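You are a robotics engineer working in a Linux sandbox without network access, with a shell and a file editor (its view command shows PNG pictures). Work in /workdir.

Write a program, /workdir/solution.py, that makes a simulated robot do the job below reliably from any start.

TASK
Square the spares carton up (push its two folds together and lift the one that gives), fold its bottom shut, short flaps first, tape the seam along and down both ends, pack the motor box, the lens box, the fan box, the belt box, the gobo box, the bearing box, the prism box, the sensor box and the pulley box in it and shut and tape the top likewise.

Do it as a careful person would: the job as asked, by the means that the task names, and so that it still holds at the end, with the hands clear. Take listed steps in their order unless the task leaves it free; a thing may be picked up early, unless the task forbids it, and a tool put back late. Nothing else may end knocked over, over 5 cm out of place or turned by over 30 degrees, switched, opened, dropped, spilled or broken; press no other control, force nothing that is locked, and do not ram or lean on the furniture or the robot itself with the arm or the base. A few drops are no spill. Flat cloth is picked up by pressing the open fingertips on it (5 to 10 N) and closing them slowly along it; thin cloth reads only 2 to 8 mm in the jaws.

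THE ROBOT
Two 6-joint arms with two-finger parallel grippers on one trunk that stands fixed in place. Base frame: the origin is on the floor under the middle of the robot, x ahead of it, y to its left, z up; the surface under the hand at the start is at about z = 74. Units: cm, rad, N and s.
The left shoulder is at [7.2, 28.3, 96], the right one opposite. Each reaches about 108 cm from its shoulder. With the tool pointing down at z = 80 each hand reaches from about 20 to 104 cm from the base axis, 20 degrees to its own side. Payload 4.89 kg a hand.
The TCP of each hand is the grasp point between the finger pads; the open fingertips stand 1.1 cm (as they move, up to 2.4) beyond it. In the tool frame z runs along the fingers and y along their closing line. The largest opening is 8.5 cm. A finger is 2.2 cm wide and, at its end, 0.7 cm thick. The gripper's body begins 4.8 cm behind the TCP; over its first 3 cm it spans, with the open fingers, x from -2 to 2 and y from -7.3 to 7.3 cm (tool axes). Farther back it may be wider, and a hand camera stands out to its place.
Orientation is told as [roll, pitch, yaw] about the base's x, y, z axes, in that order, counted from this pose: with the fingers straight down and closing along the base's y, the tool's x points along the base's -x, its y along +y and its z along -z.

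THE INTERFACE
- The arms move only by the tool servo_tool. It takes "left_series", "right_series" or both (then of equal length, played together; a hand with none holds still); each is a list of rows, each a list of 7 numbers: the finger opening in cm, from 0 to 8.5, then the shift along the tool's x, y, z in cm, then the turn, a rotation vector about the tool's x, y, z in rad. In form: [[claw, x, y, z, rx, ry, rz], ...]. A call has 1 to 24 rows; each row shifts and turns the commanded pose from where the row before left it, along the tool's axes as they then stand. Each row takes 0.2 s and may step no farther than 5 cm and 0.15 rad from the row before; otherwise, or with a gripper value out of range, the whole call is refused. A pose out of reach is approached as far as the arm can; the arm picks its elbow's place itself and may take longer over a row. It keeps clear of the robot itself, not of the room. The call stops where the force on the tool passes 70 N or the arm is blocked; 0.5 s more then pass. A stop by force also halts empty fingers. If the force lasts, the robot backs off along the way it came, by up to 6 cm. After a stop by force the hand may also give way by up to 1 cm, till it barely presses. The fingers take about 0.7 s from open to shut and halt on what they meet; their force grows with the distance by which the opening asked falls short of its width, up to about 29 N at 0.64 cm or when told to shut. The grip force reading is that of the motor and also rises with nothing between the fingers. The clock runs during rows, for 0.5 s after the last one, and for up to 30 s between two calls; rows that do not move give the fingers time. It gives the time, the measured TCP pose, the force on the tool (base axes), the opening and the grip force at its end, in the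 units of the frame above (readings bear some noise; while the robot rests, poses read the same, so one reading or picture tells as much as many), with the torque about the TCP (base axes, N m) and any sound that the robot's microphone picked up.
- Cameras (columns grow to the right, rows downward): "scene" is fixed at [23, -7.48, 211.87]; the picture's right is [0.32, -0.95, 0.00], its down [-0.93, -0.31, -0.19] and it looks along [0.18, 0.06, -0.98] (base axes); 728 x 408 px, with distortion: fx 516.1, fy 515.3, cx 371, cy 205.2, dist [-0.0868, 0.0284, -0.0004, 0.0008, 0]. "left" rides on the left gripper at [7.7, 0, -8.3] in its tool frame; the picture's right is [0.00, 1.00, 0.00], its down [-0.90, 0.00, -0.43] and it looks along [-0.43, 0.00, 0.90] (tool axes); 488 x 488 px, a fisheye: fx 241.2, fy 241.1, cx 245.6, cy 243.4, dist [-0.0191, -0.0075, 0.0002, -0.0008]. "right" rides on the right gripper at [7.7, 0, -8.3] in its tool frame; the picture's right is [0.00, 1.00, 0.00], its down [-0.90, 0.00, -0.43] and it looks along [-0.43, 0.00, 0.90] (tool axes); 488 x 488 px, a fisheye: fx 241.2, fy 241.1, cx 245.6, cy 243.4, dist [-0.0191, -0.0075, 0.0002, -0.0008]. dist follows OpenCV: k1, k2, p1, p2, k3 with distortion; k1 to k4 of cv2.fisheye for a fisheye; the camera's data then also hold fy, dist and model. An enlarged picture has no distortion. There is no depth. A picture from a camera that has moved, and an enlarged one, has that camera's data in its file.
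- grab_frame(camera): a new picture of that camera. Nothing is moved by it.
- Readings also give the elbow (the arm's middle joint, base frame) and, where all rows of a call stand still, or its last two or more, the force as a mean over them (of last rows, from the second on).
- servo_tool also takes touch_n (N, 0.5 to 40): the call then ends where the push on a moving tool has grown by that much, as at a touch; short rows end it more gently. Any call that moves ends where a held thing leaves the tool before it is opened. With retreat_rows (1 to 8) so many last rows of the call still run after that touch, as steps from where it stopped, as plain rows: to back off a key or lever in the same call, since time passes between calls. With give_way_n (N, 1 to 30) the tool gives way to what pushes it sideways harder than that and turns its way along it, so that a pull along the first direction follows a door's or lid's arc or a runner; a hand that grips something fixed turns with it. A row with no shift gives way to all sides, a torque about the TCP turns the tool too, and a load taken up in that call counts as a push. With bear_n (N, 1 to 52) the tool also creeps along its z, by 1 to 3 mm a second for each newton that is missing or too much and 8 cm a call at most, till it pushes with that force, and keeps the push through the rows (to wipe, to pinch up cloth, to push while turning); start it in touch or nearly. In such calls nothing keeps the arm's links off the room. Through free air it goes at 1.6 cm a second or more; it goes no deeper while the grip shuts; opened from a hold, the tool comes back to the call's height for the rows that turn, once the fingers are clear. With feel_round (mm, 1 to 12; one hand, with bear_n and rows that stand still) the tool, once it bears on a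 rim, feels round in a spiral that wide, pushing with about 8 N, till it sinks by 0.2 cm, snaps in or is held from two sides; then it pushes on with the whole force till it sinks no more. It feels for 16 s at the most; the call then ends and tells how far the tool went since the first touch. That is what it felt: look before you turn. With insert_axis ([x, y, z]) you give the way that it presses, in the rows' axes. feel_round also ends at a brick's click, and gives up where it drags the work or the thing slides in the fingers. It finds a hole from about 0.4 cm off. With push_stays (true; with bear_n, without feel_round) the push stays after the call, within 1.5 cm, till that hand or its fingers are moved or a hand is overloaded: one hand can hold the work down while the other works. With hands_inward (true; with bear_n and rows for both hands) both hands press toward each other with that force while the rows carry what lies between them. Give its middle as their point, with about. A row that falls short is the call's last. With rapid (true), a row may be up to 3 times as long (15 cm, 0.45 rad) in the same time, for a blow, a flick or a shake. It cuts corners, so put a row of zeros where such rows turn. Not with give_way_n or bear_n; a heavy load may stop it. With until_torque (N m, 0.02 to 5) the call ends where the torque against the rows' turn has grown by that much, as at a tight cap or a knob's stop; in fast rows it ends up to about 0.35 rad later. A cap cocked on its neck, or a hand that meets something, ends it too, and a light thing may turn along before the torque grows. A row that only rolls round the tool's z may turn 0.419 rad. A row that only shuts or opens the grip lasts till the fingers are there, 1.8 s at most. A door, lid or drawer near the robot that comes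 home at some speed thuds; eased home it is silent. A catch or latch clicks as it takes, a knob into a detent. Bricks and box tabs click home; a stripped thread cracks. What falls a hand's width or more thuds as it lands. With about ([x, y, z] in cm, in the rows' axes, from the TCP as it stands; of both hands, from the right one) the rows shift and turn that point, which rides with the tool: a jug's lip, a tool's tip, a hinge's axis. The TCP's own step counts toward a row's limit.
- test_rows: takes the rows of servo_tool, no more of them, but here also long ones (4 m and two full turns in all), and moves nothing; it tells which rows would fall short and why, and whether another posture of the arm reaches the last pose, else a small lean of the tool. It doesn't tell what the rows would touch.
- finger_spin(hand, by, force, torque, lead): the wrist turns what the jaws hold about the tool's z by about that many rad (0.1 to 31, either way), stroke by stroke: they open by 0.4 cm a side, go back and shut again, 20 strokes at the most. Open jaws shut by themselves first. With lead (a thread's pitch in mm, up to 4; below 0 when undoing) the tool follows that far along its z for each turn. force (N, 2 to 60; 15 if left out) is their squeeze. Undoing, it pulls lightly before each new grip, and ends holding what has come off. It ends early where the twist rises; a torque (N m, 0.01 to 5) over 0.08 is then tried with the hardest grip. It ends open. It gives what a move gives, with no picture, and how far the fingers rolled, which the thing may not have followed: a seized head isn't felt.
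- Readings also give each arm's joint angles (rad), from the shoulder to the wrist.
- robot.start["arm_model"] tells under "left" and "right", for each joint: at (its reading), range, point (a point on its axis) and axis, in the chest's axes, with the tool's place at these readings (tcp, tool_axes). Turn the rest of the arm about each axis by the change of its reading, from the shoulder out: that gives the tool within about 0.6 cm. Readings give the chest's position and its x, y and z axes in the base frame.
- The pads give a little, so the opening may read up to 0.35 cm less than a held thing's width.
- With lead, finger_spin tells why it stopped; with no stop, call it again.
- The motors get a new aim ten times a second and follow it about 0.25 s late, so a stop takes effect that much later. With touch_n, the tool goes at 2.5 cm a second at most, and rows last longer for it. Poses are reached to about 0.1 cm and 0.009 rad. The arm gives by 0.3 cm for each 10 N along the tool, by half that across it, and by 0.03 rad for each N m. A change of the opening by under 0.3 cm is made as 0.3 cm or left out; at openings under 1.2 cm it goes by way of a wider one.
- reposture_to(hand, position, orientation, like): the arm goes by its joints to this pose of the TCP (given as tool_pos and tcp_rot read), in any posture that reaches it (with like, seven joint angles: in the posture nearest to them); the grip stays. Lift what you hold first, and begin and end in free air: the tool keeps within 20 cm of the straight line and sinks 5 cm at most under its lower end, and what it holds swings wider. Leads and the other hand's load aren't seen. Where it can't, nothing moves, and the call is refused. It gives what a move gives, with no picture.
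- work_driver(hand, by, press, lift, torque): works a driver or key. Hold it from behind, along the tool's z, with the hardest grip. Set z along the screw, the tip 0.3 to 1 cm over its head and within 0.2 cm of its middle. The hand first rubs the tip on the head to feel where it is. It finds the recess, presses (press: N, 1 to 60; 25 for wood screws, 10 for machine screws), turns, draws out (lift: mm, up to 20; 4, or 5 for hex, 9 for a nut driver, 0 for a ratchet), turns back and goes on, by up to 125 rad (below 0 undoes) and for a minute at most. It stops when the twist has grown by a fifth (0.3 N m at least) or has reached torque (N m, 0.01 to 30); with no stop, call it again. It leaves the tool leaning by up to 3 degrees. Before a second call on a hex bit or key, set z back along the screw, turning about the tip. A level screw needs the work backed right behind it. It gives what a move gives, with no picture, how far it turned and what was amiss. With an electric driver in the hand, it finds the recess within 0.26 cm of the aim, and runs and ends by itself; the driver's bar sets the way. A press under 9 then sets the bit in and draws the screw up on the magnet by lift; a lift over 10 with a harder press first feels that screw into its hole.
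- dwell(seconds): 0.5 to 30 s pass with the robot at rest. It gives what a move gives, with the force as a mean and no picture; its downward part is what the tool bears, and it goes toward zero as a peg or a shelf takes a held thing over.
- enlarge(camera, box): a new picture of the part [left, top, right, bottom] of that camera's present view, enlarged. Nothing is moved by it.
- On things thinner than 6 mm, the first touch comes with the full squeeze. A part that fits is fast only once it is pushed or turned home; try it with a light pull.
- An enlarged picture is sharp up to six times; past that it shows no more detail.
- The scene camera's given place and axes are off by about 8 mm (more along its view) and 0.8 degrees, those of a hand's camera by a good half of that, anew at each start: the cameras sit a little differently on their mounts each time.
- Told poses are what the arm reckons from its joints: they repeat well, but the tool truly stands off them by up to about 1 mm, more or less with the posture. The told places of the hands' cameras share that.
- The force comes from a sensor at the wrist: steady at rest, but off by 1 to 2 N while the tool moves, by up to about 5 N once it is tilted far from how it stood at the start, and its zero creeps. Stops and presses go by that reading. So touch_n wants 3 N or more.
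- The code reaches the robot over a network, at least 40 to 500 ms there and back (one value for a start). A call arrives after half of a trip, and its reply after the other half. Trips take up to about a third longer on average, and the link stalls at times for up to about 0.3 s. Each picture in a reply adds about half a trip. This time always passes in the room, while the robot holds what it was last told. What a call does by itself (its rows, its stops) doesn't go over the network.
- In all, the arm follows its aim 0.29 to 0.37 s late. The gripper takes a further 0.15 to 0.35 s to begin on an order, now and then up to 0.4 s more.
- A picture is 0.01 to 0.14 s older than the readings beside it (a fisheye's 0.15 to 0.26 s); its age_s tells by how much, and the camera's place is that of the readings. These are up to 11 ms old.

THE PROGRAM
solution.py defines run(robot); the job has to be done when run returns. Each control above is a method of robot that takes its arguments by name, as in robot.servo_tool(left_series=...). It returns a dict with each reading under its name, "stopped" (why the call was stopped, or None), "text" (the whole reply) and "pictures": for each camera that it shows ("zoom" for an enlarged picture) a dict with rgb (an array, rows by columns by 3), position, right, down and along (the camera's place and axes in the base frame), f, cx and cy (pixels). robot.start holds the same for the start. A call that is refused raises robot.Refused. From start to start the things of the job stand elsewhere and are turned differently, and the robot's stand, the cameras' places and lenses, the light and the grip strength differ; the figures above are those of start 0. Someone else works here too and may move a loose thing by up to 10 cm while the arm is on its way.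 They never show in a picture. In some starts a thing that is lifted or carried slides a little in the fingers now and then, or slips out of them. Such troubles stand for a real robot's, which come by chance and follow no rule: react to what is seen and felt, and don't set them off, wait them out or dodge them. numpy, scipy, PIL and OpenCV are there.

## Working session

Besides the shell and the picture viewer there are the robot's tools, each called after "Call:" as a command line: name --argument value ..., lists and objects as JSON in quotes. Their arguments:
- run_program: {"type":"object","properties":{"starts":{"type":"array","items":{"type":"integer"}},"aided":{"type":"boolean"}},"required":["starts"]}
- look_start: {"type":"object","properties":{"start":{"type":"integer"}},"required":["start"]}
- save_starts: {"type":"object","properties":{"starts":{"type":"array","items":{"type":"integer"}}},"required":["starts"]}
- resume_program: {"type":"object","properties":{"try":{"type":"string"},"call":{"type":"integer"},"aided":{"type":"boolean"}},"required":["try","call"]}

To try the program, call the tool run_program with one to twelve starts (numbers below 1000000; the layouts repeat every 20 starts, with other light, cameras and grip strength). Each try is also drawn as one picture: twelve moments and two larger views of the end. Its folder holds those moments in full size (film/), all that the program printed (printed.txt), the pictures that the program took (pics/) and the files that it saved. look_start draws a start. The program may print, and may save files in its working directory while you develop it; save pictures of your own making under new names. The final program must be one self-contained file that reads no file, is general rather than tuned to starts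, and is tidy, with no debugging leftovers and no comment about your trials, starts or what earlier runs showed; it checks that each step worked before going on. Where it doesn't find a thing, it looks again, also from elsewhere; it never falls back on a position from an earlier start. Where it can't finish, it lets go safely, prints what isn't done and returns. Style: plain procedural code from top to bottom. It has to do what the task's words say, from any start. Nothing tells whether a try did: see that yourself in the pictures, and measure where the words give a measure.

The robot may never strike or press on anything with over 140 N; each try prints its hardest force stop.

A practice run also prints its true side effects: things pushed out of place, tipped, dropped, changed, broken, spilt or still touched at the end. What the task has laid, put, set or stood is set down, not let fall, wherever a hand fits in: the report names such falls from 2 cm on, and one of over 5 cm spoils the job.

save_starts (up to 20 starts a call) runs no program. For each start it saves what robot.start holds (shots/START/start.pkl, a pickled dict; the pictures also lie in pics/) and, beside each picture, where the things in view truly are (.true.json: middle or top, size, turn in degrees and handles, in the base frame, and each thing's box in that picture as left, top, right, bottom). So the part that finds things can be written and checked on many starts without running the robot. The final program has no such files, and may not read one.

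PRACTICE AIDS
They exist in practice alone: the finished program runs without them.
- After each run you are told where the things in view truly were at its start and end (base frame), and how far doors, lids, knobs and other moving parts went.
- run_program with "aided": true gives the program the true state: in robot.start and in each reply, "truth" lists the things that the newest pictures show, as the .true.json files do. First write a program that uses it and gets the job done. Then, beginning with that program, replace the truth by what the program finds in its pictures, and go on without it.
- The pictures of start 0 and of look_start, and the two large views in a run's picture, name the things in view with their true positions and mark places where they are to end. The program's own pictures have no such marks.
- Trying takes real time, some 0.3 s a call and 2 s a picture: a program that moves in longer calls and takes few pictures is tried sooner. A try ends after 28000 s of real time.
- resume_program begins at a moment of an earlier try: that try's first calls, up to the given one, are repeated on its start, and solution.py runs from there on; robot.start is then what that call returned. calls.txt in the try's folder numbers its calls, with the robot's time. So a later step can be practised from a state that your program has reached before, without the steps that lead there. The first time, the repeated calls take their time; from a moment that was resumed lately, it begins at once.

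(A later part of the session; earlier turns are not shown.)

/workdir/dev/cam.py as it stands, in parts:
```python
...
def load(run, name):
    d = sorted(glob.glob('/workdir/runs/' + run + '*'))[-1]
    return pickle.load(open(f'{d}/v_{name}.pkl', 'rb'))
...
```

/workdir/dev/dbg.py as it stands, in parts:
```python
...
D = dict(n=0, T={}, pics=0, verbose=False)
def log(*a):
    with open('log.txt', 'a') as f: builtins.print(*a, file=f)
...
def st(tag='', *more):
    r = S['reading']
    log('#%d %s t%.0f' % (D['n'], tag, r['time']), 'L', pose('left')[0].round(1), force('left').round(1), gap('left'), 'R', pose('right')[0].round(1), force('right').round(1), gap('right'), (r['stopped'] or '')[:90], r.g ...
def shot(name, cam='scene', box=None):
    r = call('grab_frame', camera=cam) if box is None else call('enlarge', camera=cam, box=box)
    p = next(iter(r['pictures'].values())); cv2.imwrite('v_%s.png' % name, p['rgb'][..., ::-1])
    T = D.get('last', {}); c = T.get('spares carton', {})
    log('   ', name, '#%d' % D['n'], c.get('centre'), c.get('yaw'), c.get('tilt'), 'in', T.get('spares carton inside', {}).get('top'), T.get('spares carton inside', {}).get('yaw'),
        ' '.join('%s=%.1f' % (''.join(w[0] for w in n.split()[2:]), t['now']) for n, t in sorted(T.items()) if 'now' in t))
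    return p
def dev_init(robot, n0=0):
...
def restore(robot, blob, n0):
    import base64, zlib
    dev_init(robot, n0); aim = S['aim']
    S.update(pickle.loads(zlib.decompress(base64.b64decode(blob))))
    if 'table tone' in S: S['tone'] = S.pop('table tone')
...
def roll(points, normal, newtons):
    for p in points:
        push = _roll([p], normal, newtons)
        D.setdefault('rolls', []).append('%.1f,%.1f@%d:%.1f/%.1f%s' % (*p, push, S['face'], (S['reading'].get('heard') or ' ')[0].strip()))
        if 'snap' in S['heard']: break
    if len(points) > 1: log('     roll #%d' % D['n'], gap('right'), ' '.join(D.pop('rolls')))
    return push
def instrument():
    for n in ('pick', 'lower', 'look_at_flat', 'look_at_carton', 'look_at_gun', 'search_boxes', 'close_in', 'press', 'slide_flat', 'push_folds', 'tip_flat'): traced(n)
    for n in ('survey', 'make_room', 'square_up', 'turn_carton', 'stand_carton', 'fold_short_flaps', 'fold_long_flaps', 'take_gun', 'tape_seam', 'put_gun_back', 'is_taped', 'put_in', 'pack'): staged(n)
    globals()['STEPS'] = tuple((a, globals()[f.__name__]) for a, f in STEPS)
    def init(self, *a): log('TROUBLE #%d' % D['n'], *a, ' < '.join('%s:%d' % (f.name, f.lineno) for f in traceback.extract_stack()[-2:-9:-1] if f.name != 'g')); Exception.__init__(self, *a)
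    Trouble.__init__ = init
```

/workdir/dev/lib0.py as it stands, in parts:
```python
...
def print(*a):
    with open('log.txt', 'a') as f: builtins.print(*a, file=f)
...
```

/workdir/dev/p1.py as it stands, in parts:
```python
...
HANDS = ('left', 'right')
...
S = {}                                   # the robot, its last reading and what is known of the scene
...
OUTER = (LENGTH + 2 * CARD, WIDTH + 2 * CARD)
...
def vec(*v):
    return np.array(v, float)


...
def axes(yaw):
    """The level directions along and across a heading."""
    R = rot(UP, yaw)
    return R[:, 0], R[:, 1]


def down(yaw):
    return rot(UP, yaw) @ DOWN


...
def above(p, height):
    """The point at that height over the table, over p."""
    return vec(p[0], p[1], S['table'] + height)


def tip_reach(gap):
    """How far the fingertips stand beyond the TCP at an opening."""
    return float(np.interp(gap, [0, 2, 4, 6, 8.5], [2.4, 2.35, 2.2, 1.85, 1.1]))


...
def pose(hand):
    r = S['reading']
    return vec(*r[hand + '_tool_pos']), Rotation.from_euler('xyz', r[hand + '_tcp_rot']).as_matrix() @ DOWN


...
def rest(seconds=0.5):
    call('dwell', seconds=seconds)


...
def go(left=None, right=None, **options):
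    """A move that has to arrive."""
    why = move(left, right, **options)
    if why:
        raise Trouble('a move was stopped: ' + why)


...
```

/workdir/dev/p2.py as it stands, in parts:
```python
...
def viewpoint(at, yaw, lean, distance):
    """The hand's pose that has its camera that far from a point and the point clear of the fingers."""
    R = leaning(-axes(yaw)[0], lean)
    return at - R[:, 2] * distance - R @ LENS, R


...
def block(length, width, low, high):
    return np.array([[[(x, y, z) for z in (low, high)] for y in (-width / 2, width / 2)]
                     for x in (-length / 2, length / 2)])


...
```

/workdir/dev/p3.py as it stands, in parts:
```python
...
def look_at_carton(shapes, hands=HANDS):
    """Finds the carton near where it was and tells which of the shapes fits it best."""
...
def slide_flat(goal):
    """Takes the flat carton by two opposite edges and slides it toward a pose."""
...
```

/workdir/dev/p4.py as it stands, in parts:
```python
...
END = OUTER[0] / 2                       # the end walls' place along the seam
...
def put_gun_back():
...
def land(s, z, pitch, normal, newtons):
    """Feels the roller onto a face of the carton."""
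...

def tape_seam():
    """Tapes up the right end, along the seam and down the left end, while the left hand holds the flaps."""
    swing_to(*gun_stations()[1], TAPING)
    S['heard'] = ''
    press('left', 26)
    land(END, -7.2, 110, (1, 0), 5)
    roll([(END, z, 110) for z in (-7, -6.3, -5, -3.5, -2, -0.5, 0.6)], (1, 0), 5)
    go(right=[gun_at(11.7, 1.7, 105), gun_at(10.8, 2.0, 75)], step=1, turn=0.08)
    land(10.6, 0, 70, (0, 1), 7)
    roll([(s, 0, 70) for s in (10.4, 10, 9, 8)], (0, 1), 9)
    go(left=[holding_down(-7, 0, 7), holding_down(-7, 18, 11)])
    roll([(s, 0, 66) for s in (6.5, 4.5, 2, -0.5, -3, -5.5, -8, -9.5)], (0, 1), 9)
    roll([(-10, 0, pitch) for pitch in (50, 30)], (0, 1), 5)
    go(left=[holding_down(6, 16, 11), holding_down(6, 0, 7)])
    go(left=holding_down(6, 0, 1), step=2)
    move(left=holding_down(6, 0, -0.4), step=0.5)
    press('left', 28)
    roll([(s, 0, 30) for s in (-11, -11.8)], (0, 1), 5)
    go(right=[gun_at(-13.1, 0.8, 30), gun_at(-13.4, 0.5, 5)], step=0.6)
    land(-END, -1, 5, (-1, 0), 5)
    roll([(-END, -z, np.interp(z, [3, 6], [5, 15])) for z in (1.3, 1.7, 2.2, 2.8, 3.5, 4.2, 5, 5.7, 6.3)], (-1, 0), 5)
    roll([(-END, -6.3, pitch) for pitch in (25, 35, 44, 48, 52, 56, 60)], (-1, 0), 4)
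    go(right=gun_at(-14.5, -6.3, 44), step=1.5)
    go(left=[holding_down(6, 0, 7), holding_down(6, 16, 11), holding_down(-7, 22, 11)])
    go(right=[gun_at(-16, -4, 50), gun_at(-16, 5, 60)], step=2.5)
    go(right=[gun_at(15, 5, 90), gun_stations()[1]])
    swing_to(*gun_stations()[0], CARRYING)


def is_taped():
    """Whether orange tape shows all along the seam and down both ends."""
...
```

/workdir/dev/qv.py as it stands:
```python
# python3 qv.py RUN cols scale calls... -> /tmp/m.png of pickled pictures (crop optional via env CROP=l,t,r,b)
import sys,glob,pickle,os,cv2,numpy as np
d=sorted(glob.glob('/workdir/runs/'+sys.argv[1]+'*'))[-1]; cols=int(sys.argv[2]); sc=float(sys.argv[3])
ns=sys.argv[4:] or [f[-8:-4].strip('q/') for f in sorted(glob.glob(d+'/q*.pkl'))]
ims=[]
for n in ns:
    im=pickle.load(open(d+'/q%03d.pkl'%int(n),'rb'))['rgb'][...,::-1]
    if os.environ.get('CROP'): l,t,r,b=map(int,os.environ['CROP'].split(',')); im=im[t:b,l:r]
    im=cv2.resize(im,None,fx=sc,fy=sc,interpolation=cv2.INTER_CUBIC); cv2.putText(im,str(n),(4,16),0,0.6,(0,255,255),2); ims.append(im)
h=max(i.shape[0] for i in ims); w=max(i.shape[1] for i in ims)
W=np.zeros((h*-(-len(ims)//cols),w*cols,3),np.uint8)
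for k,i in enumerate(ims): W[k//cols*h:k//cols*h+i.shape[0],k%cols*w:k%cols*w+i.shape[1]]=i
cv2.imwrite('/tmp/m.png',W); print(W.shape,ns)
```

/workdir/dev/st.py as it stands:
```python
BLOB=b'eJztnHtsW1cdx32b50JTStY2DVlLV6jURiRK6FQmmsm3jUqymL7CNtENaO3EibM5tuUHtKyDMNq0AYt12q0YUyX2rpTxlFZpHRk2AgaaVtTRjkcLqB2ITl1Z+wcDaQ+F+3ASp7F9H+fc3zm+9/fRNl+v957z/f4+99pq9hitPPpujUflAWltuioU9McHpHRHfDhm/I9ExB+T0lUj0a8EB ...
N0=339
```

View /tmp/m.png

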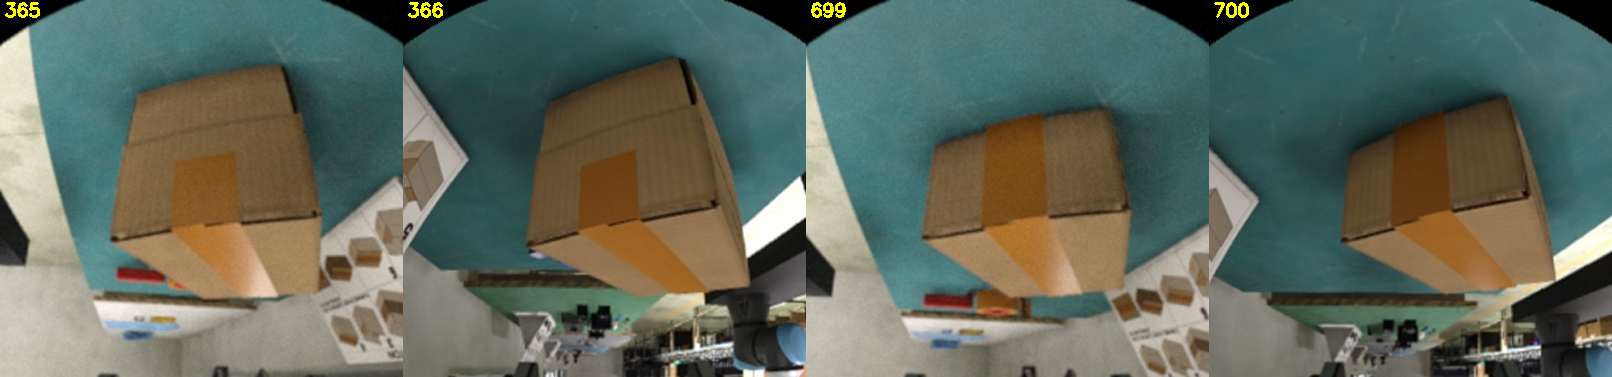

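```bash
cd /workdir/dev && cp ../solution.py /tmp/full.py && cat > t3.py <<'E'
def run(robot):
    dev_init(robot)
    go(right=viewpoint(vec(84,-22,88),0,60,30))
    rest()
    shot('a','right'); shot('b','right',[100,100,390,340])
E
./mk.sh p1.py p2.py p3.py p4.py p5.py dbg.py t3.py; python3 - <<'E'
import json,glob
for f in sorted(glob.glob('/workdir/shots/3/pics/*true.json'))[:3]:
    print([t for t in json.load(open(f)) if 'leaf' in t['name']] if isinstance(json.load(open(f)),list) else json.load(open(f)).keys())
E
ls ../runs/*/v_*leaf* ../runs/00[1-5]*/ 2>/dev/null | head -60
```

```text
dict_keys(['time_s', 'things'])
dict_keys(['time_s', 'things'])
dict_keys(['time_s', 'things'])
../runs/002_start1/:
calls.txt
film
film.png
pics
printed.txt
solution.py
z_cart.png
z_gun.png
z_l2.png
z_leaf.png

../runs/003_start19/:
calls.txt
film
film.png
pics
printed.txt
solution.py
v_a.pkl
v_a.png
v_b.pkl
v_b.png
v_bz.pkl
v_bz.png
v_c.pkl
v_c.png
v_d.pkl
v_d.png
v_dz.pkl
v_dz.png
v_e.pkl
v_e.png
v_ez.pkl
v_ez.png

../runs/004_start19/:
calls.txt
film
film.png
pics
printed.txt
solution.py
v_a.pkl
v_a.png
v_b.pkl
v_b.png
v_c.pkl
v_c.png
v_d.pkl
v_d.png
v_e.pkl
v_e.png
v_f.pkl
v_f.png
v_g1.pkl
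v_g1.png
v_g3.pkl
v_g3.png
v_g5.pkl
```

View /workdir/runs/002_start1/z_leaf.png

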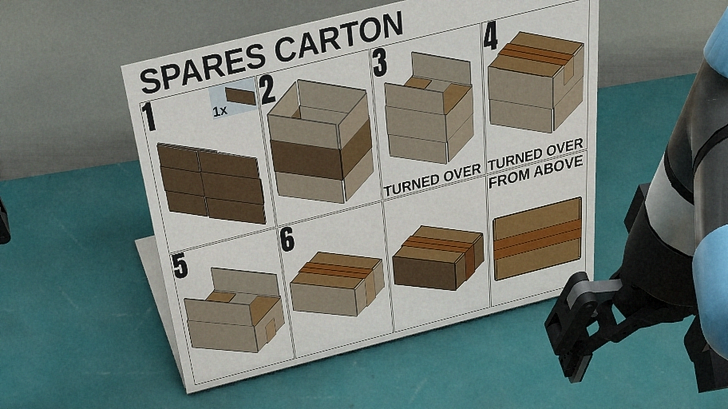

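```bash
cd /workdir/dev && python3 - <<'E'
s=open('p4.py').read()
s=s.replace('''def tape_seam():''','''def tape_seam(leg):''')
s=s.replace('''    land(END, -7.2, 110, (1, 0), 5)
    roll([(END, z, 110) for z in (-7, -6.3, -5, -3.5, -2, -0.5, 0.6)], (1, 0), 5)''','''    land(END, -leg, 110, (1, 0), 5)
    roll([(END, z, 110) for z in np.linspace(-leg, 0.6, 12)], (1, 0), 5)''')
s=s.replace("for z in (1.3, 1.7, 2.2, 2.8, 3.5, 4.2, 5, 5.7, 6.3)]","for z in np.linspace(1.3, leg, 9)]").replace("-6.3","-leg")
open('p4.py','w').write(s)
E
python3 rs.py 059_start5 take_gun1; cat > t2.py <<'E'
def run(robot):
    restore(robot,BLOB,N0); instrument(); D['verbose']=True
    global move
    try:
        tape_seam(4.8); D['verbose']=False; put_gun_back(); look_at_carton([block(*OUTER,0,S['top'])]); is_taped()
    except Exception: log(traceback.format_exc())
E
./mk.sh p1.py p2.py p3.py p4.py p5.py dbg.py st.py t2.py
```

```text
/workdir/runs/059_start5 273
```

Call:
resume_program --try "059_start5" --call 273 --aided true

```text
start 5: the program ran to its end; ended at 732 s after 99 calls; force stops 1, the hardest at 70 N; side effects: none; picture: runs/060_start5/film.png
truly, at the start (base frame, cm): motor box middle [59.2, 10.5, 75.8], turned 4.0 degrees; spares carton inside top [44.8, -35.6, 81.8], turned 9.0 degrees; lens box middle [49.5, 6.8, 75.6], turned -4.0 degrees; fan box middle [66.0, -7.9, 75.2], turned -18.0 degrees; belt box middle [53.0, -8.9, 75.1], turned -25.0 degrees; gobo box middle [71.1, 2.8, 75.0], turned -24.0 degrees; bearing box middle [67.1, 13.3, 75.4], turned -52.0 degrees; prism box middle [41.0, 10.9, 75.5], turned 15.0 degrees; sensor box middle [43.2, -7.3, 75.0], turned -155.0 degrees; pulley box middle [48.8, 17.4, 75.3],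 turned -62.0 degrees; spares carton back bottom flap middle [60.4, -37.6, 75.1], turned to 0.0 degrees (shut 90.0, open 0.0); spares carton front bottom flap middle [45.5, -40.0, 74.2], turned to 0.0 degrees (shut 90.0, open 0.0); spares carton left bottom flap middle [42.0, -40.2, 74.8], turned to 0.0 degrees (shut 90.0, open 0.0); spares carton back wall middle [59.0, -29.1, 75.1], turned to 178.0 degrees (shut 90.0, open 0.0); red tape gun middle [53.0, -66.6, 76.9], turned -2.0 degrees; spares carton left wall middle [40.7, -32.0, 74.8], turned to 2.0 degrees (shut 90.0, open 0.0)
truly, at the end (base frame, cm): spares carton middle [44.5, -19.9, 86.4], turned -55.0 degrees; motor box middle [58.9, 14.8, 75.8], turned 35.0 degrees; spares carton inside top [50.7, -15.5, 90.6], turned -55.0 degrees; lens box middle [55.0, 22.4, 75.6], turned 35.0 degrees; fan box middle [61.6, 27.5, 75.2], turned -55.0 degrees; gobo box middle [68.6, 22.7, 75.0], turned -54.0 degrees; bearing box middle [67.0, 14.8, 75.4], turned -55.0 degrees; prism box middle [40.9, 14.7, 75.5], turned 35.0 degrees; sensor box middle [35.0, 20.4, 75.0], turned -146.0 degrees; pulley box middle [48.8, 17.4, 75.3], turned -62.0 degrees; spares carton right bottom flap middle [55.2, -21.6, 90.8], turned to 90.0 degrees (shut 90.0, open 0.0); spares carton left bottom flap middle [46.5, -9.7, 90.8], turned to 90.0 degrees (shut 90.0, open 0.0); spares carton left wall middle [44.5, -6.5, 86.4], turned to 87.9 degrees (shut 90.0, open 0.0); spares carton right wall middle [57.3, -24.8, 86.4], turned to 87.9 degrees (shut 90.0, open 0.0); spares carton front bottom flap middle [47.6, -17.7, 91.2], turned to 90.3 degrees (shut 90.0, open 0.0); spares carton back bottom flap middle [54.2, -13.7, 91.2],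 turned to 90.3 degrees (shut 90.0, open 0.0)
truly, parts that move: spares carton back bottom flap turns from 90 (shut) to 0 (open) degrees: 0 at the start, -0.4 to 90.3 on the way, 90.3 at the end; spares carton front bottom flap turns from 90 (shut) to 0 (open) degrees: 0 at the start, 0 to 90.4 on the way, 90.3 at the end; spares carton left bottom flap turns from 90 (shut) to 0 (open) degrees: 0 at the start, 0 to 92.3 on the way, 90 at the end; spares carton back wall turns from 90 (shut) to 0 (open) degrees: 178 at the start, 70.9 to 178 on the way, 92.1 at the end; spares carton left wall turns from 90 (shut) to 0 (open) degrees: 2 at the start, 2 to 109.1 on the way, 87.9 at the end; spares carton back top flap turns from 90 (shut) to 0 (open) degrees: 0 at the start, 0 to 1.3 on the way, 1.3 at the end; spares carton right top flap turns from 90 (shut) to 0 (open) degrees: -0 at the start, -0 to -0 on the way, -0 at the end; spares carton front top flap turns from 90 (shut) to 0 (open) degrees: 0 at the start, 0 to 0 on the way, 0 at the end
```

```bash
cd /workdir/dev && head -12 ../runs/060*/log.txt | cut -c1-170; grep "roll #\|->" ../runs/060*/log.txt | cut -c1-420; ls ../runs/060*/q*; CROP=90,0,400,290 python3 qv.py 060 4 1.3 370 371
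```

```text
#274 repos t574 L [46.3 -9.7 92.3] [-2.   1.8 16.9] 7.71 R [ 64.5 -34.2 103.3] [ 1.7 -0.2 -3.6] 2.19   1, the hardest at 70 N
#275 servo t576 L [46.3 -9.7 92.1] [ 0.4  0.6 14.9] 7.71 R [ 64.5 -34.2 103.3] [ 1.2 -0.6 -3.9] 2.19  
#276 servo t577 L [46.4 -9.7 91.4] [ 0.2  1.4 11.3] 7.89 R [ 64.5 -34.2 103.3] [ 1.5 -0.3 -3.7] 2.19  
#277 servo t579 L [46.4 -9.7 90.8] [ 2.1  0.1 11. ] 8.55 R [ 64.5 -34.2 103.3] [ 1.4 -0.6 -4. ] 2.19  
#278 servo t580 L [46.3 -9.7 90.5] [ 0.4  0.8 14.1] 8.79 R [ 64.5 -34.2 103.3] [ 1.9 -0.7 -3.7] 2.19  
#279 servo t581 L [46.3 -9.8 90.2] [-0.7  0.6 17.5] 8.79 R [ 64.5 -34.2 103.3] [ 1.3 -0.6 -4. ] 2.19  
  press('left', 26) #279 -> -2.319850366855438
#280 servo t583 L [46.3 -9.8 90.2] [-0.3  0.9 16.5] 8.79 R [ 64.9 -34.8 103.2] [ 1.4 -0.2 -3.6] 2.19  
#281 dwell t584 L [46.3 -9.8 90.2] [-0.3  0.4 16.5] 8.79 R [ 64.9 -34.8 103.2] [ 1.1 -0.2 -3.6] 2.19  
#282 servo t585 L [46.3 -9.8 90.2] [ 0.3  0.6 16.3] 8.79 R [ 64.3 -33.8 103.4] [ 1.2 -0.6 -4.1] 2.19  
#283 servo t587 L [46.3 -9.8 90.2] [ 0.   0.6 15.9] 8.79 R [ 64.  -33.5 103.3] [ 1.5 -0.6 -3.6] 2.19  
#284 servo t588 L [46.3 -9.8 90.1] [-0.4  1.  16.3] 8.79 R [ 63.9 -33.4 103.3] [ 2.5 -1.7 -3.4] 2.19  
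  press('left', 26) #279 -> -2.319850366855438
     roll #297 2.25 11.3,-4.8@110:0.4/1.9 11.3,-4.8@110:0.6/1.6 11.3,-4.8@110:2.0/1.3 11.3,-4.8@110:4.0/1.1 11.3,-4.8@110:4.5/1.1r 11.3,-4.3@110:3.9/1.0 11.3,-3.8@110:4.1/0.9r 11.3,-3.3@110:4.0/0.8 11.3,-2.8@110:4.8/0.8 11.3,-2.3@110:4.4/0.8 11.3,-1.9@110:5.2/0.8r 11.3,-1.4@110:4.3/0.7 11.3,-0.9@110:4.9/0.7 11.3,-0.4@110:4.6/0.7 11.3,0.1@110:3.4/0.6 11.3,0.6@110:0.9/0.3
     roll #309 2.19 10.6,0.0@70:0.9/1.9 10.6,0.0@70:0.6/1.6 10.6,0.0@70:0.8/1.3 10.6,0.0@70:0.4/1.0 10.6,0.0@70:8.1/0.9r 10.4,0.0@70:7.3/0.9 10.0,0.0@70:8.2/0.9 9.0,0.0@70:7.8/0.8 8.0,0.0@70:10.6/0.9r
     roll #319 2.19 6.5,0.0@66:9.4/0.9r 4.5,0.0@66:10.0/0.9r 2.0,0.0@66:10.7/1.0r -0.5,0.0@66:9.4/1.0r -3.0,0.0@66:9.1/1.0r -5.5,0.0@66:7.0/0.9r -8.0,0.0@66:9.4/0.9r -9.5,0.0@66:8.4/0.9
     roll #321 2.19 -10.0,0.0@50:6.7/1.0r -10.0,0.0@30:5.5/1.0
  press('left', 28) #328 -> -0.10557178052781536
     roll #330 2.19 -11.0,0.0@30:4.0/1.0 -11.8,0.0@30:-0.1/0.7
     roll #347 2.19 -11.3,-1.0@5:0.4/2.0 -11.3,-1.0@5:0.3/1.7 -11.3,-1.0@5:0.4/1.4 -11.3,-1.0@5:0.2/1.1 -11.3,-1.0@5:3.7/0.9 -11.3,-1.3@5:4.0/0.9r -11.3,-1.7@5:4.9/0.9 -11.3,-2.2@5:4.7/0.9r -11.3,-2.6@5:4.5/0.8 -11.3,-3.0@5:5.3/0.8 -11.3,-3.5@6:4.8/0.8 -11.3,-3.9@8:4.6/0.8 -11.3,-4.4@9:4.1/0.8r -11.3,-4.8@11:3.4/0.8
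     roll #351 2.25 -11.3,-4.8@25:2.8/0.8 -11.3,-4.8@35:3.2/0.7 -11.3,-4.8@44:3.9/0.7 -11.3,-4.8@48:5.7/0.8s
  look_at_carton() #367 -> 0
     -> True [0.58 0.49 0.34 0.23 0.35 0.33 0.48 0.6  0.67 0.7  0.7  0.53 0.6  0.62 0.61 0.81 0.79 0.82 0.83]
../runs/060_start5/q366.pkl
../runs/060_start5/q367.pkl
../runs/060_start5/q370.pkl
../runs/060_start5/q371.pkl
(377, 1612, 3) ['370', '371']
```

View /tmp/m.png

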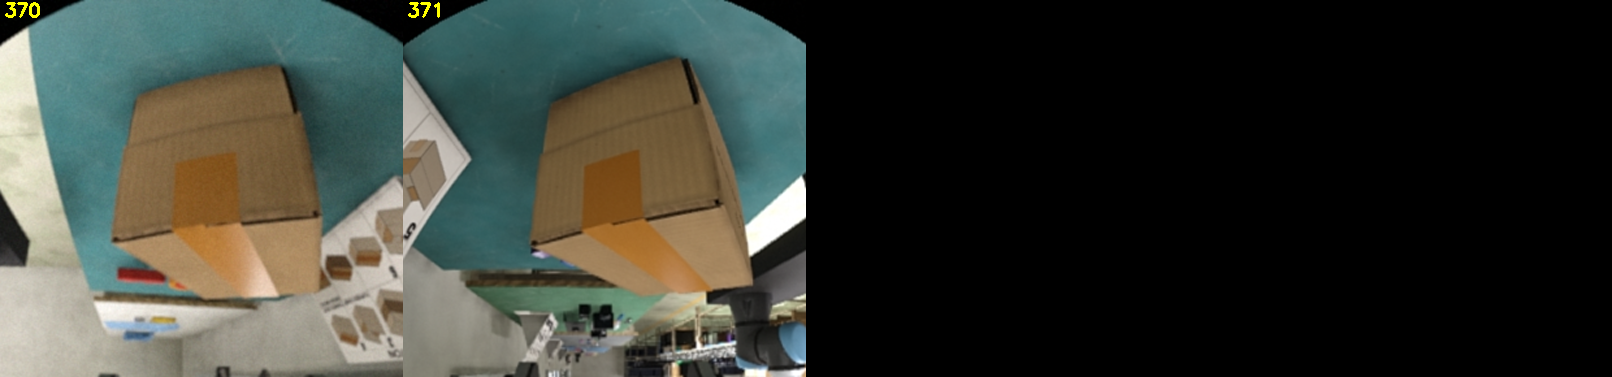

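```bash
cd /workdir/dev; python3 rs.py 059_start5 survey1; cat > t2.py <<'E'
def run(robot):
    restore(robot,BLOB,156); instrument(); D['verbose']=True
    S['aim']={h:pose(h) for h in HANDS}; S['opening']={h:0 for h in HANDS}
    S['carton']=vec(49.96,-14.55,-48.)
    global move
    m=move
    def move(left=None,right=None,**k):
        if k.get('step')==1.2:
            for a,b in zip(left,right):
                why=m(a,b,**k); log('    ',S['reading']['left_joint angles'],S['reading']['right_joint angles'],why)
                if why: shot('stop'); return why
            return None
        return m(left,right,**k)
    try:
        slide_flat(vec(50,-14.5,-82))
    except Exception: log(traceback.format_exc())
E
./mk.sh p1.py p2.py p3.py p4.py p5.py dbg.py st.py t2.py; sed -n 160,166p ../runs/059_start5/calls.txt | cut -c1-300
```

```text
/workdir/runs/059_start5 34
160 322.8 s servo_tool
161 324.0 s servo_tool
162 325.2 s servo_tool
163 330.6 s servo_tool
164 333.2 s servo_tool
165 335.4 s servo_tool
166 336.7 s dwell
```

Call:
resume_program --try "059_start5" --call 156 --aided true

```text
start 5: the program ran to its end; ended at 348 s after 21 calls; force stops 0; side effects: none; picture: runs/061_start5/film.png
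truly, at the start (base frame, cm): motor box middle [59.2, 10.5, 75.8], turned 4.0 degrees; spares carton inside top [44.8, -35.6, 81.8], turned 9.0 degrees; lens box middle [49.5, 6.8, 75.6], turned -4.0 degrees; fan box middle [66.0, -7.9, 75.2], turned -18.0 degrees; belt box middle [53.0, -8.9, 75.1], turned -25.0 degrees; gobo box middle [71.1, 2.8, 75.0], turned -24.0 degrees; bearing box middle [67.1, 13.3, 75.4], turned -52.0 degrees; prism box middle [41.0, 10.9, 75.5], turned 15.0 degrees; sensor box middle [43.2, -7.3, 75.0], turned -155.0 degrees; pulley box middle [48.8, 17.4, 75.3], turned -62.0 degrees; spares carton back bottom flap middle [60.4, -37.6, 75.1], turned to 0.0 degrees (shut 90.0, open 0.0); spares carton front bottom flap middle [45.5, -40.0, 74.2], turned to 0.0 degrees (shut 90.0, open 0.0); spares carton left bottom flap middle [42.0, -40.2, 74.8], turned to 0.0 degrees (shut 90.0, open 0.0); spares carton back wall middle [59.0, -29.1, 75.1], turned to 178.0 degrees (shut 90.0, open 0.0); red tape gun middle [53.0, -66.6, 76.9], turned -2.0 degrees; spares carton left wall middle [40.7, -32.0, 74.8], turned to 2.0 degrees (shut 90.0, open 0.0)
truly, at the end (base frame, cm): spares carton middle [48.8, -7.0, 74.2], turned -82.0 degrees; motor box middle [58.9, 14.8, 75.8], turned 35.0 degrees; spares carton inside top [44.6, -7.6, 81.8], turned -82.0 degrees; lens box middle [55.0, 22.4, 75.6], turned 35.0 degrees; fan box middle [61.6, 27.5, 75.2], turned -55.0 degrees; belt box middle [43.3, 23.0, 75.1], turned -55.0 degrees; gobo box middle [68.6, 22.7, 75.0], turned -54.0 degrees; bearing box middle [67.0, 14.8, 75.4], turned -55.0 degrees; prism box middle [40.9, 14.7, 75.5], turned 35.0 degrees; sensor box middle [35.0, 20.4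, 75.0], turned -146.0 degrees; pulley box middle [48.8, 17.4, 75.3], turned -62.0 degrees; spares carton back wall middle [50.8, -21.9, 75.1], turned to 178.0 degrees (shut 90.0, open 0.0); spares carton left wall middle [48.4, -3.5, 74.8], turned to 2.0 degrees (shut 90.0, open 0.0); spares carton back bottom flap middle [42.2, -23.0, 75.1], turned to 0.4 degrees (shut 90.0, open 0.0); spares carton left bottom flap middle [40.2, -4.6, 74.8], turned to 0.0 degrees (shut 90.0, open 0.0); spares carton left top flap middle [56.5, -2.5, 74.8], turned to 0.0 degrees (shut 90.0, open 0.0)
truly, parts that move: spares carton back bottom flap turns from 90 (shut) to 0 (open) degrees: 0 at the start, 0 to 0.4 on the way, 0.4 at the end; spares carton front bottom flap turns from 90 (shut) to 0 (open) degrees: 0 at the start, 0 to 0 on the way, 0 at the end; spares carton left bottom flap turns from 90 (shut) to 0 (open) degrees: 0 at the start, 0 to 0 on the way, 0 at the end; spares carton back wall turns from 90 (shut) to 0 (open) degrees: 178 at the start, 178 to 178 on the way, 178 at the end; spares carton left wall turns from 90 (shut) to 0 (open) degrees: 2 at the start, 2 to 2 on the way, 2 at the end; spares carton back top flap turns from 90 (shut) to 0 (open) degrees: 0 at the start, 0 to 0.2 on the way, 0.2 at the end; spares carton right top flap turns from 90 (shut) to 0 (open) degrees: -0 at the start, -0 to -0 on the way, -0 at the end; spares carton front top flap turns from 90 (shut) to 0 (open) degrees: 0 at the start, 0 to 0.1 on the way, 0.1 at the end
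```

```bash
cd /workdir/dev && cut -c1-190 ../runs/061*/log.txt | head -42; sed -n 1,200p ../runs/059_start5/log.txt | grep "#163" 
```

```text
#157 servo t316 L [36.2  0.9 90.4] [ 1.   0.2 -0.7] 0.0 R [ 63.7 -29.8  90.4] [-0.3 -0.2  1.3] 0.0  
#158 servo t317 L [36.2  0.8 82.3] [0.4 0.4 0.5] 0.0 R [ 63.6 -29.8  82.4] [-0.5 -0.1  0.5] 0.0  
#159 servo t321 L [36.2  0.9 76.5] [ 0.7  0.8 -0.1] 0.0 R [ 63.6 -29.9  76.5] [-0.5  0.   0.7] 0.0  
#160 servo t322 L [36.9  0.1 76.5] [-1.3  3.  -0.6] 0.0 R [ 63.  -29.1  76.5] [ 2.  -2.7  0.1] 0.0  
#161 servo t324 L [36.9  0.1 76.5] [-4.2  6.   1.3] 0.0 R [ 62.9 -29.1  76.5] [ 3.8 -4.7  0.2] 0.0  
  close_in(19.5, 8) #161 -> 19.35394527146022
#162 servo t326 L [32.   0.2 76.4] [-3.3  7.8  1.4] 0.0 R [ 58.  -29.1  76.5] [ 6.  -6.6 -0.1] 0.0  
     [0.74, 0.435, 0.0, 2.178, 2.604, 1.574, -0.098] [-0.007, 0.496, 0.0, 2.065, 2.567, 1.576, -2.307] None
#163 servo t327 L [33.   1.1 76.4] [-7.   6.7  1.2] 0.0 R [ 56.9 -29.9  76.5] [ 4.8 -6.4  0.7] 0.0  
     [0.712, 0.431, 0.0, 2.187, 2.613, 1.571, -0.199] [-0.024, 0.475, 0.0, 2.101, 2.583, 1.574, -2.257] None
#164 servo t329 L [34.2  1.9 76.4] [-5.3  8.2  1.2] 0.0 R [ 55.7 -30.8  76.5] [ 3.6 -6.1  0. ] 0.0  
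     [0.681, 0.431, 0.0, 2.185, 2.606, 1.574, -0.304] [-0.04, 0.456, 0.0, 2.14, 2.602, 1.58, -2.196] None
#165 servo t330 L [35.5  2.7 76.4] [-4.6  7.7  1.5] 0.0 R [ 54.4 -31.5  76.5] [ 3.8 -6.3  0.7] 0.0  
     [0.654, 0.433, 0.0, 2.183, 2.609, 1.576, -0.407] [-0.056, 0.435, 0.0, 2.178, 2.62, 1.58, -2.135] None
#166 servo t331 L [36.8  3.3 76.4] [-2.6  6.9  0. ] 0.0 R [ 53.2 -32.2  76.5] [ 3.1 -6.2  0.7] 0.0  
     [0.627, 0.436, 0.0, 2.176, 2.606, 1.574, -0.511] [-0.073, 0.415, 0.0, 2.215, 2.63, 1.58, -2.082] None
#167 servo t333 L [38.2  3.9 76.4] [-1.7  8.3 -0.2] 0.0 R [ 51.8 -32.8  76.6] [ 3.1 -7.3  0.2] 0.0  
     [0.6, 0.443, 0.0, 2.164, 2.602, 1.578, -0.611] [-0.087, 0.393, 0.0, 2.258, 2.653, 1.578, -2.021] None
#168 servo t334 L [39.5  4.3 76.4] [-2.6  7.8 -0.4] 0.0 R [ 50.4 -33.2  76.5] [ 1.6 -5.8  0.2] 0.0  
     [0.578, 0.452, 0.0, 2.147, 2.592, 1.58, -0.705] [-0.103, 0.372, 0.0, 2.299, 2.672, 1.574, -1.962] None
#169 servo t336 L [41.   4.7 76.4] [-1.1  7.8 -0.4] 0.0 R [ 49.  -33.6  76.5] [ 1.3 -6.   0.6] 0.0  
     [0.555, 0.463, 0.0, 2.129, 2.588, 1.578, -0.805] [-0.112, 0.349, 0.0, 2.34, 2.695, 1.581, -1.899] None
#170 servo t337 L [42.4  4.9 76.4] [-0.6  6.6 -0.8] 0.0 R [ 47.6 -33.8  76.5] [ 0.9 -5.9  0.6] 0.0  
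     [0.538, 0.473, 0.0, 2.107, 2.576, 1.578, -0.899] [-0.122, 0.328, 0.0, 2.379, 2.709, 1.58, -1.831] None
#171 servo t339 L [47.4  5.  76.5] [-1.2  7.1  0. ] 0.0 R [ 52.5 -33.8  76.6] [-0.1 -6.1  0. ] 0.0  
     [0.489, 0.527, 0.0, 2.0, 2.527, 1.578, -0.946] [-0.108, 0.4, 0.0, 2.243, 2.644, 1.58, -1.815] None
#172 servo t341 L [47.3  5.9 76.5] [ 0.2  1.5 -0.3] 0.0 R [ 52.6 -34.9  76.5] [-0.4  0.   0.8] 0.0  
     [0.471, 0.515, 0.0, 2.026, 2.545, 1.571, -0.965] [-0.136, 0.4, 0.0, 2.244, 2.642, 1.573, -1.843] None
#173 servo t343 L [ 47.2   5.9 106. ] [ 0.9  0.4 -1.3] 0.0 R [ 52.7 -34.8 105.9] [-0.4 -0.1 -0.5] 0.0  
#174 servo t345 L [ 48.4  -5.4 105.2] [0.4 1.3 0.3] 0.0 R [ 48.3 -23.5 105.2] [ 0.1 -0.8  0.1] 0.0  
#175 dwell t346 L [ 48.4  -5.4 105.2] [ 0.2  1.5 -0.4] 0.0 R [ 48.3 -23.5 105.2] [ 0.1 -0.6 -0.1] 0.0  
  look_at_flat(16,) #177 -> [ 49.79 -14.71 -82.84]
  slide_flat() #177 -> None
#163 servo t331 L [42.   4.8 76.4] [ 0.4  0.9 -0.8] 0.0 R [ 48.2 -33.8  76.5] [-0.1 -1.2 -0.2] 0.0 stopped in row 23 (left hand): the force on the tool passed its limit at 70 N (the reading  1, the hardest at 70 N
```

```bash
cd /workdir/dev && sed -i "s/(r\['stopped'\] or '')\[:90\]/(r['stopped'] or '')[:(300 if 'passed' in (r['stopped'] or '') or 'block' in (r['stopped'] or '') else 60)]/" dbg.py && cat > t2.py <<'E'
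def run(robot):
    restore(robot,BLOB,162); instrument(); D['verbose']=True
    log(S['table'])
    S['aim']={h:pose(h) for h in HANDS}; S['opening']={h:0 for h in HANDS}
    def fingers(middle, turned, half, height):
        along, across = axes(-48 + turned)
        p = above(middle, height + tip_reach(0))
        return {'left': (p - along * half, down(-48 + turned), 0), 'right': (p + along * half, down(-48 + turned + 180), 0)}
    try:
      for h in (0.15,0.15,0.3,0.3):
        stops=[fingers(vec(45,-14.5),-34*t,19.25,h) for t in np.linspace(0,1,9)]+[fingers(vec(50,-14.5),-34,19.25,h)]
        for seq in (stops,stops[::-1]+[fingers(vec(50,-14.5),0,19.25,h)]):
            if move(**{k:[s[k] for s in seq] for k in HANDS},step=1.2,turn=0.06): shot('stop'); return
    except Exception: log(traceback.format_exc())
E
./mk.sh p1.py p2.py p3.py p4.py p5.py dbg.py st.py t2.py
```

```text
(no output)
```

Call:
resume_program --try "059_start5" --call 162 --aided true

```text
start 5: the program ran to its end; ended at 330 s after 2 calls; force stops 1, the hardest at 70 N; side effects: sp carton is still touched; sp carton right is still touched; sp carton left is still touched; picture: runs/062_start5/film.png
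truly, at the start (base frame, cm): motor box middle [59.2, 10.5, 75.8], turned 4.0 degrees; spares carton inside top [44.8, -35.6, 81.8], turned 9.0 degrees; lens box middle [49.5, 6.8, 75.6], turned -4.0 degrees; fan box middle [66.0, -7.9, 75.2], turned -18.0 degrees; belt box middle [53.0, -8.9, 75.1], turned -25.0 degrees; gobo box middle [71.1, 2.8, 75.0], turned -24.0 degrees; bearing box middle [67.1, 13.3, 75.4], turned -52.0 degrees; prism box middle [41.0, 10.9, 75.5], turned 15.0 degrees; sensor box middle [43.2, -7.3, 75.0], turned -155.0 degrees; pulley box middle [48.8, 17.4, 75.3], turned -62.0 degrees; spares carton back bottom flap middle [60.4, -37.6, 75.1], turned to 0.0 degrees (shut 90.0, open 0.0); spares carton front bottom flap middle [45.5, -40.0, 74.2], turned to 0.0 degrees (shut 90.0, open 0.0); spares carton left bottom flap middle [42.0, -40.2, 74.8], turned to 0.0 degrees (shut 90.0, open 0.0); spares carton back wall middle [59.0, -29.1, 75.1], turned to 178.0 degrees (shut 90.0, open 0.0); red tape gun middle [53.0, -66.6, 76.9], turned -2.0 degrees; spares carton left wall middle [40.7, -32.0, 74.8], turned to 2.0 degrees (shut 90.0, open 0.0)
truly, at the end (base frame, cm): spares carton middle [42.4, -7.5, 74.2], turned -71.0 degrees; motor box middle [58.9, 14.8, 75.8], turned 35.0 degrees; spares carton inside top [38.4, -8.8, 81.9], turned -71.0 degrees; lens box middle [55.0, 22.4, 75.6], turned 35.0 degrees; fan box middle [61.6, 27.5, 75.2], turned -55.0 degrees; belt box middle [43.3, 23.0, 75.1], turned -55.0 degrees; gobo box middle [68.6, 22.7, 75.0], turned -54.0 degrees; bearing box middle [67.0, 14.8, 75.4], turned -55.0 degrees; pulley box middle [48.8, 17.4, 75.3], turned -62.0 degrees; spares carton left wall middle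 [41.2, -4.2, 74.8], turned to 2.0 degrees (shut 90.0, open 0.0); spares carton right wall middle [48.4, -25.0, 74.5], turned to 2.0 degrees (shut 90.0, open 0.0); spares carton left top flap middle [49.0, -1.4, 74.8], turned to 0.0 degrees (shut 90.0, open 0.0); spares carton right top flap middle [56.2, -22.2, 74.5], turned to -0.0 degrees (shut 90.0, open 0.0); spares carton left bottom flap middle [33.4, -6.9, 74.8], turned to 0.0 degrees (shut 90.0, open 0.0); spares carton back wall middle [47.3, -21.6, 75.1], turned to 178.0 degrees (shut 90.0, open 0.0); spares carton right bottom flap middle [40.7, -27.7, 74.5], turned to -0.1 degrees (shut 90.0, open 0.0)
truly, parts that move: spares carton back bottom flap turns from 90 (shut) to 0 (open) degrees: 0 at the start, 0 to 0.4 on the way, 0.4 at the end; spares carton front bottom flap turns from 90 (shut) to 0 (open) degrees: 0 at the start, 0 to 0 on the way, 0 at the end; spares carton left bottom flap turns from 90 (shut) to 0 (open) degrees: 0 at the start, 0 to 0 on the way, 0 at the end; spares carton back wall turns from 90 (shut) to 0 (open) degrees: 178 at the start, 178 to 178 on the way, 178 at the end; spares carton left wall turns from 90 (shut) to 0 (open) degrees: 2 at the start, 2 to 2 on the way, 2 at the end; spares carton left top flap turns from 90 (shut) to 0 (open) degrees: 0 at the start, 0 to 0 on the way, 0 at the end; spares carton front top flap turns from 90 (shut) to 0 (open) degrees: 0 at the start, 0 to 0 on the way, 0 at the end; spares carton back top flap turns from 90 (shut) to 0 (open) degrees: 0.2 at the start, 0.2 to 0.2 on the way, 0.2 at the end
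```

```bash
cd /workdir/dev && cut -c1-420 ../runs/062*/log.txt | head -42
```

```text
73.99
#163 servo t330 L [38.5  3.9 76.4] [-0.1  1.8 -0.6] 0.0 R [ 51.4 -33.   76.6] [-0.4 -1.6 -0.2] 0.0 stopped in row 18 (left hand): the force on the tool passed its limit at 70 N (the readings are from after the stop); the commanded pose is now the measured one  1, the hardest at 70 N
    stop #164 [42.4, -7.5, 74.2] -71.0 0 in [38.4, -8.8, 81.9] -71.0 btf=0.2 bw=178.0 lbf=0.0 ltf=0.0 lw=2.0
```

```bash
cd /workdir/dev && sed -i "s/for h in (0.15,0.15,0.3,0.3):/for h in (0.35,0.35,0.35,0.45,0.25,0.25):/" t2.py && ./mk.sh p1.py p2.py p3.py p4.py p5.py dbg.py st.py t2.py
```

```text
(no output)
```

Call:
resume_program --try "059_start5" --call 162 --aided true

```text
start 5: the program ran to its end; ended at 399 s after 21 calls; force stops 1, the hardest at 70 N; side effects: sp carton is still touched; sp carton right is still touched; sp carton back is still touched; sp carton left is still touched; picture: runs/063_start5/film.png
truly, at the start (base frame, cm): motor box middle [59.2, 10.5, 75.8], turned 4.0 degrees; spares carton inside top [44.8, -35.6, 81.8], turned 9.0 degrees; lens box middle [49.5, 6.8, 75.6], turned -4.0 degrees; fan box middle [66.0, -7.9, 75.2], turned -18.0 degrees; belt box middle [53.0, -8.9, 75.1], turned -25.0 degrees; gobo box middle [71.1, 2.8, 75.0], turned -24.0 degrees; bearing box middle [67.1, 13.3, 75.4], turned -52.0 degrees; prism box middle [41.0, 10.9, 75.5], turned 15.0 degrees; sensor box middle [43.2, -7.3, 75.0], turned -155.0 degrees; pulley box middle [48.8, 17.4, 75.3], turned -62.0 degrees; spares carton back bottom flap middle [60.4, -37.6, 75.1], turned to 0.0 degrees (shut 90.0, open 0.0); spares carton front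 bottom flap middle [45.5, -40.0, 74.2], turned to 0.0 degrees (shut 90.0, open 0.0); spares carton left bottom flap middle [42.0, -40.2, 74.8], turned to 0.0 degrees (shut 90.0, open 0.0); spares carton back wall middle [59.0, -29.1, 75.1], turned to 178.0 degrees (shut 90.0, open 0.0); red tape gun middle [53.0, -66.6, 76.9], turned -2.0 degrees; spares carton left wall middle [40.7, -32.0, 74.8], turned to 2.0 degrees (shut 90.0, open 0.0)
truly, at the end (base frame, cm): spares carton middle [42.5, -9.0, 74.2], turned -48.0 degrees; motor box middle [58.9, 14.8, 75.8], turned 35.0 degrees; spares carton inside top [39.4, -11.9, 81.8], turned -48.0 degrees; lens box middle [55.0, 22.4, 75.6], turned 35.0 degrees; fan box middle [61.6, 27.5, 75.2], turned -55.0 degrees; belt box middle [43.3, 23.0, 75.1], turned -55.0 degrees; gobo box middle [68.6, 22.7, 75.0], turned -54.0 degrees; bearing box middle [67.0, 14.8, 75.4], turned -55.0 degrees; prism box middle [40.9, 14.7, 75.5], turned 35.0 degrees; sensor box middle [35.0, 20.4, 75.0], turned -146.0 degrees; pulley box middle [48.8, 17.4, 75.3], turned -62.0 degrees; spares carton left wall middle [40.1, -6.4, 74.8], turned to 2.0 degrees (shut 90.0, open 0.0); spares carton right wall middle [55.0, -22.7, 74.4], turned to 2.0 degrees (shut 90.0, open 0.0); spares carton left top flap middle [46.2, -0.9, 74.8], turned to 0.0 degrees (shut 90.0, open 0.0); spares carton right top flap middle [61.1, -17.1, 74.4], turned to -0.0 degrees (shut 90.0, open 0.0); spares carton left bottom flap middle [34.0, -12.0, 74.8], turned to 0.0 degrees (shut 90.0, open 0.0)
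truly, parts that move: spares carton back bottom flap turns from 90 (shut) to 0 (open) degrees: 0 at the start, 0 to 0 on the way, 0 at the end; spares carton front bottom flap turns from 90 (shut) to 0 (open) degrees: 0 at the start, 0 to 0 on the way, 0 at the end; spares carton left bottom flap turns from 90 (shut) to 0 (open) degrees: 0 at the start, 0 to 0 on the way, 0 at the end; spares carton back wall turns from 90 (shut) to 0 (open) degrees: 178 at the start, 178 to 178 on the way, 178 at the end; spares carton left wall turns from 90 (shut) to 0 (open) degrees: 2 at the start, 2 to 4.3 on the way, 2 at the end; spares carton right wall turns from 90 (shut) to 0 (open) degrees: 2 at the start, 2 to 4.3 on the way, 2 at the end; spares carton left top flap turns from 90 (shut) to 0 (open) degrees: 0 at the start, 0 to 0 on the way, 0 at the end; spares carton right top flap turns from 90 (shut) to 0 (open) degrees: -0 at the start, -0 to -0 on the way, -0 at the end
```

```bash
cd /workdir/dev && cut -c1-220 ../runs/063*/log.txt | head -42
```

```text
73.99
#163 servo t331 L [45.3  4.9 76.5] [-2.  17.1 -1.6] 0.0 R [ 50.7 -33.8  76.8] [  1.5 -16.5  -0.1] 0.0  
#164 servo t332 L [47.4  4.8 76.5] [-1.8 16.1 -0.5] 0.0 R [ 52.7 -33.9  76.8] [  1.9 -15.7  -0.3] 0.0  
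#165 servo t338 L [33.8 -0.  76.4] [-10.6  12.4  -1.4] 0.0 R [ 60.1 -29.   76.9] [  9.9 -11.7  -0.4] 0.0  
#166 servo t340 L [36.9 -0.  76.4] [-11.   12.8   0.3] 0.0 R [ 63.1 -29.   76.9] [ 10.1 -11.7  -0.1] 0.0  
#167 servo t346 L [45.4  4.8 76.6] [-2.3 18.9 -1.6] 0.0 R [ 50.7 -33.9  76.8] [  1.9 -17.7   0.1] 0.0  
#168 servo t347 L [47.4  4.8 76.5] [-3.  18.5 -1.6] 0.0 R [ 52.7 -33.9  76.8] [  1.6 -17.8  -0.1] 0.0  
#169 servo t353 L [33.9  0.  76.4] [-12.3  13.6  -0.7] 0.0 R [ 60.1 -29.   76.9] [ 11. -13.   0.] 0.0  
#170 servo t354 L [36.8 -0.  76.4] [-12.2  14.3  -1.4] 0.0 R [ 63.1 -29.   76.9] [ 11.3 -13.4   0. ] 0.0  
#171 servo t360 L [45.3  4.8 76.5] [-2.2 21.1 -1.6] 0.0 R [ 50.7 -33.8  76.8] [  2.6 -20.   -0.2] 0.0  
#172 servo t362 L [47.4  4.9 76.5] [-2.6 20.3 -1.1] 0.0 R [ 52.7 -33.8  76.8] [  1.8 -19.1   0.2] 0.0  
#173 servo t368 L [33.9 -0.  76.4] [-13.6  15.8  -0.6] 0.0 R [ 60.1 -29.   76.9] [ 12.7 -14.6   0.2] 0.0  
#174 servo t369 L [36.9 -0.  76.4] [-13.4  14.8   0. ] 0.0 R [ 63.1 -29.   76.8] [ 11.4 -13.5   0.1] 0.0  
#175 servo t375 L [45.3  4.9 76.6] [-3.1 22.6 -1. ] 0.0 R [ 50.7 -33.8  76.9] [  1.8 -21.9   0.7] 0.0  
#176 servo t376 L [47.4  4.8 76.6] [-2.7 21.9 -0.6] 0.0 R [ 52.7 -33.9  77. ] [  1.9 -20.6   0.6] 0.0  
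#177 servo t382 L [33.8 -0.  76.5] [-14.8  16.4  -1.2] 0.0 R [ 60.1 -28.9  77. ] [ 12.5 -15.7   1.3] 0.0  
#178 servo t384 L [36.8 -0.  76.4] [-13.9  16.5  -0.3] 0.0 R [ 63.1 -29.   77. ] [ 12.9 -15.1   0.3] 0.0  
#179 servo t390 L [45.3  4.8 76.4] [-5.8 23.8  2.7] 0.0 R [ 50.6 -33.8  76.7] [  2.8 -22.6   0.7] 0.0  
#180 servo t391 L [47.4  4.8 76.4] [-2.9 24.5 -0.8] 0.0 R [ 52.6 -33.9  76.7] [  1.8 -22.3   0.4] 0.0  
#181 servo t397 L [33.8 -0.1 76.4] [-18.2  18.    5.6] 0.0 R [ 60.1 -28.9  76.8] [ 13.2 -16.4   0.6] 0.0  
#182 servo t398 L [34.4 -0.1 76.4] [-1.2  1.2  1.2] 0.0 R [ 60.9 -28.8  76.9] [ 0.2 -0.8  0.1] 0.0 stopped in row 3 (left hand): the force on the tool passed its limit at 70 N (the readings are from after the stop); the 
    stop #183 [42.5, -9.0, 74.2] -47.0 0 in [39.4, -11.9, 81.8] -47.0 lbf=0.0 ltf=0.0 lw=2.0 rtf=-0.0 rw=2.0
```

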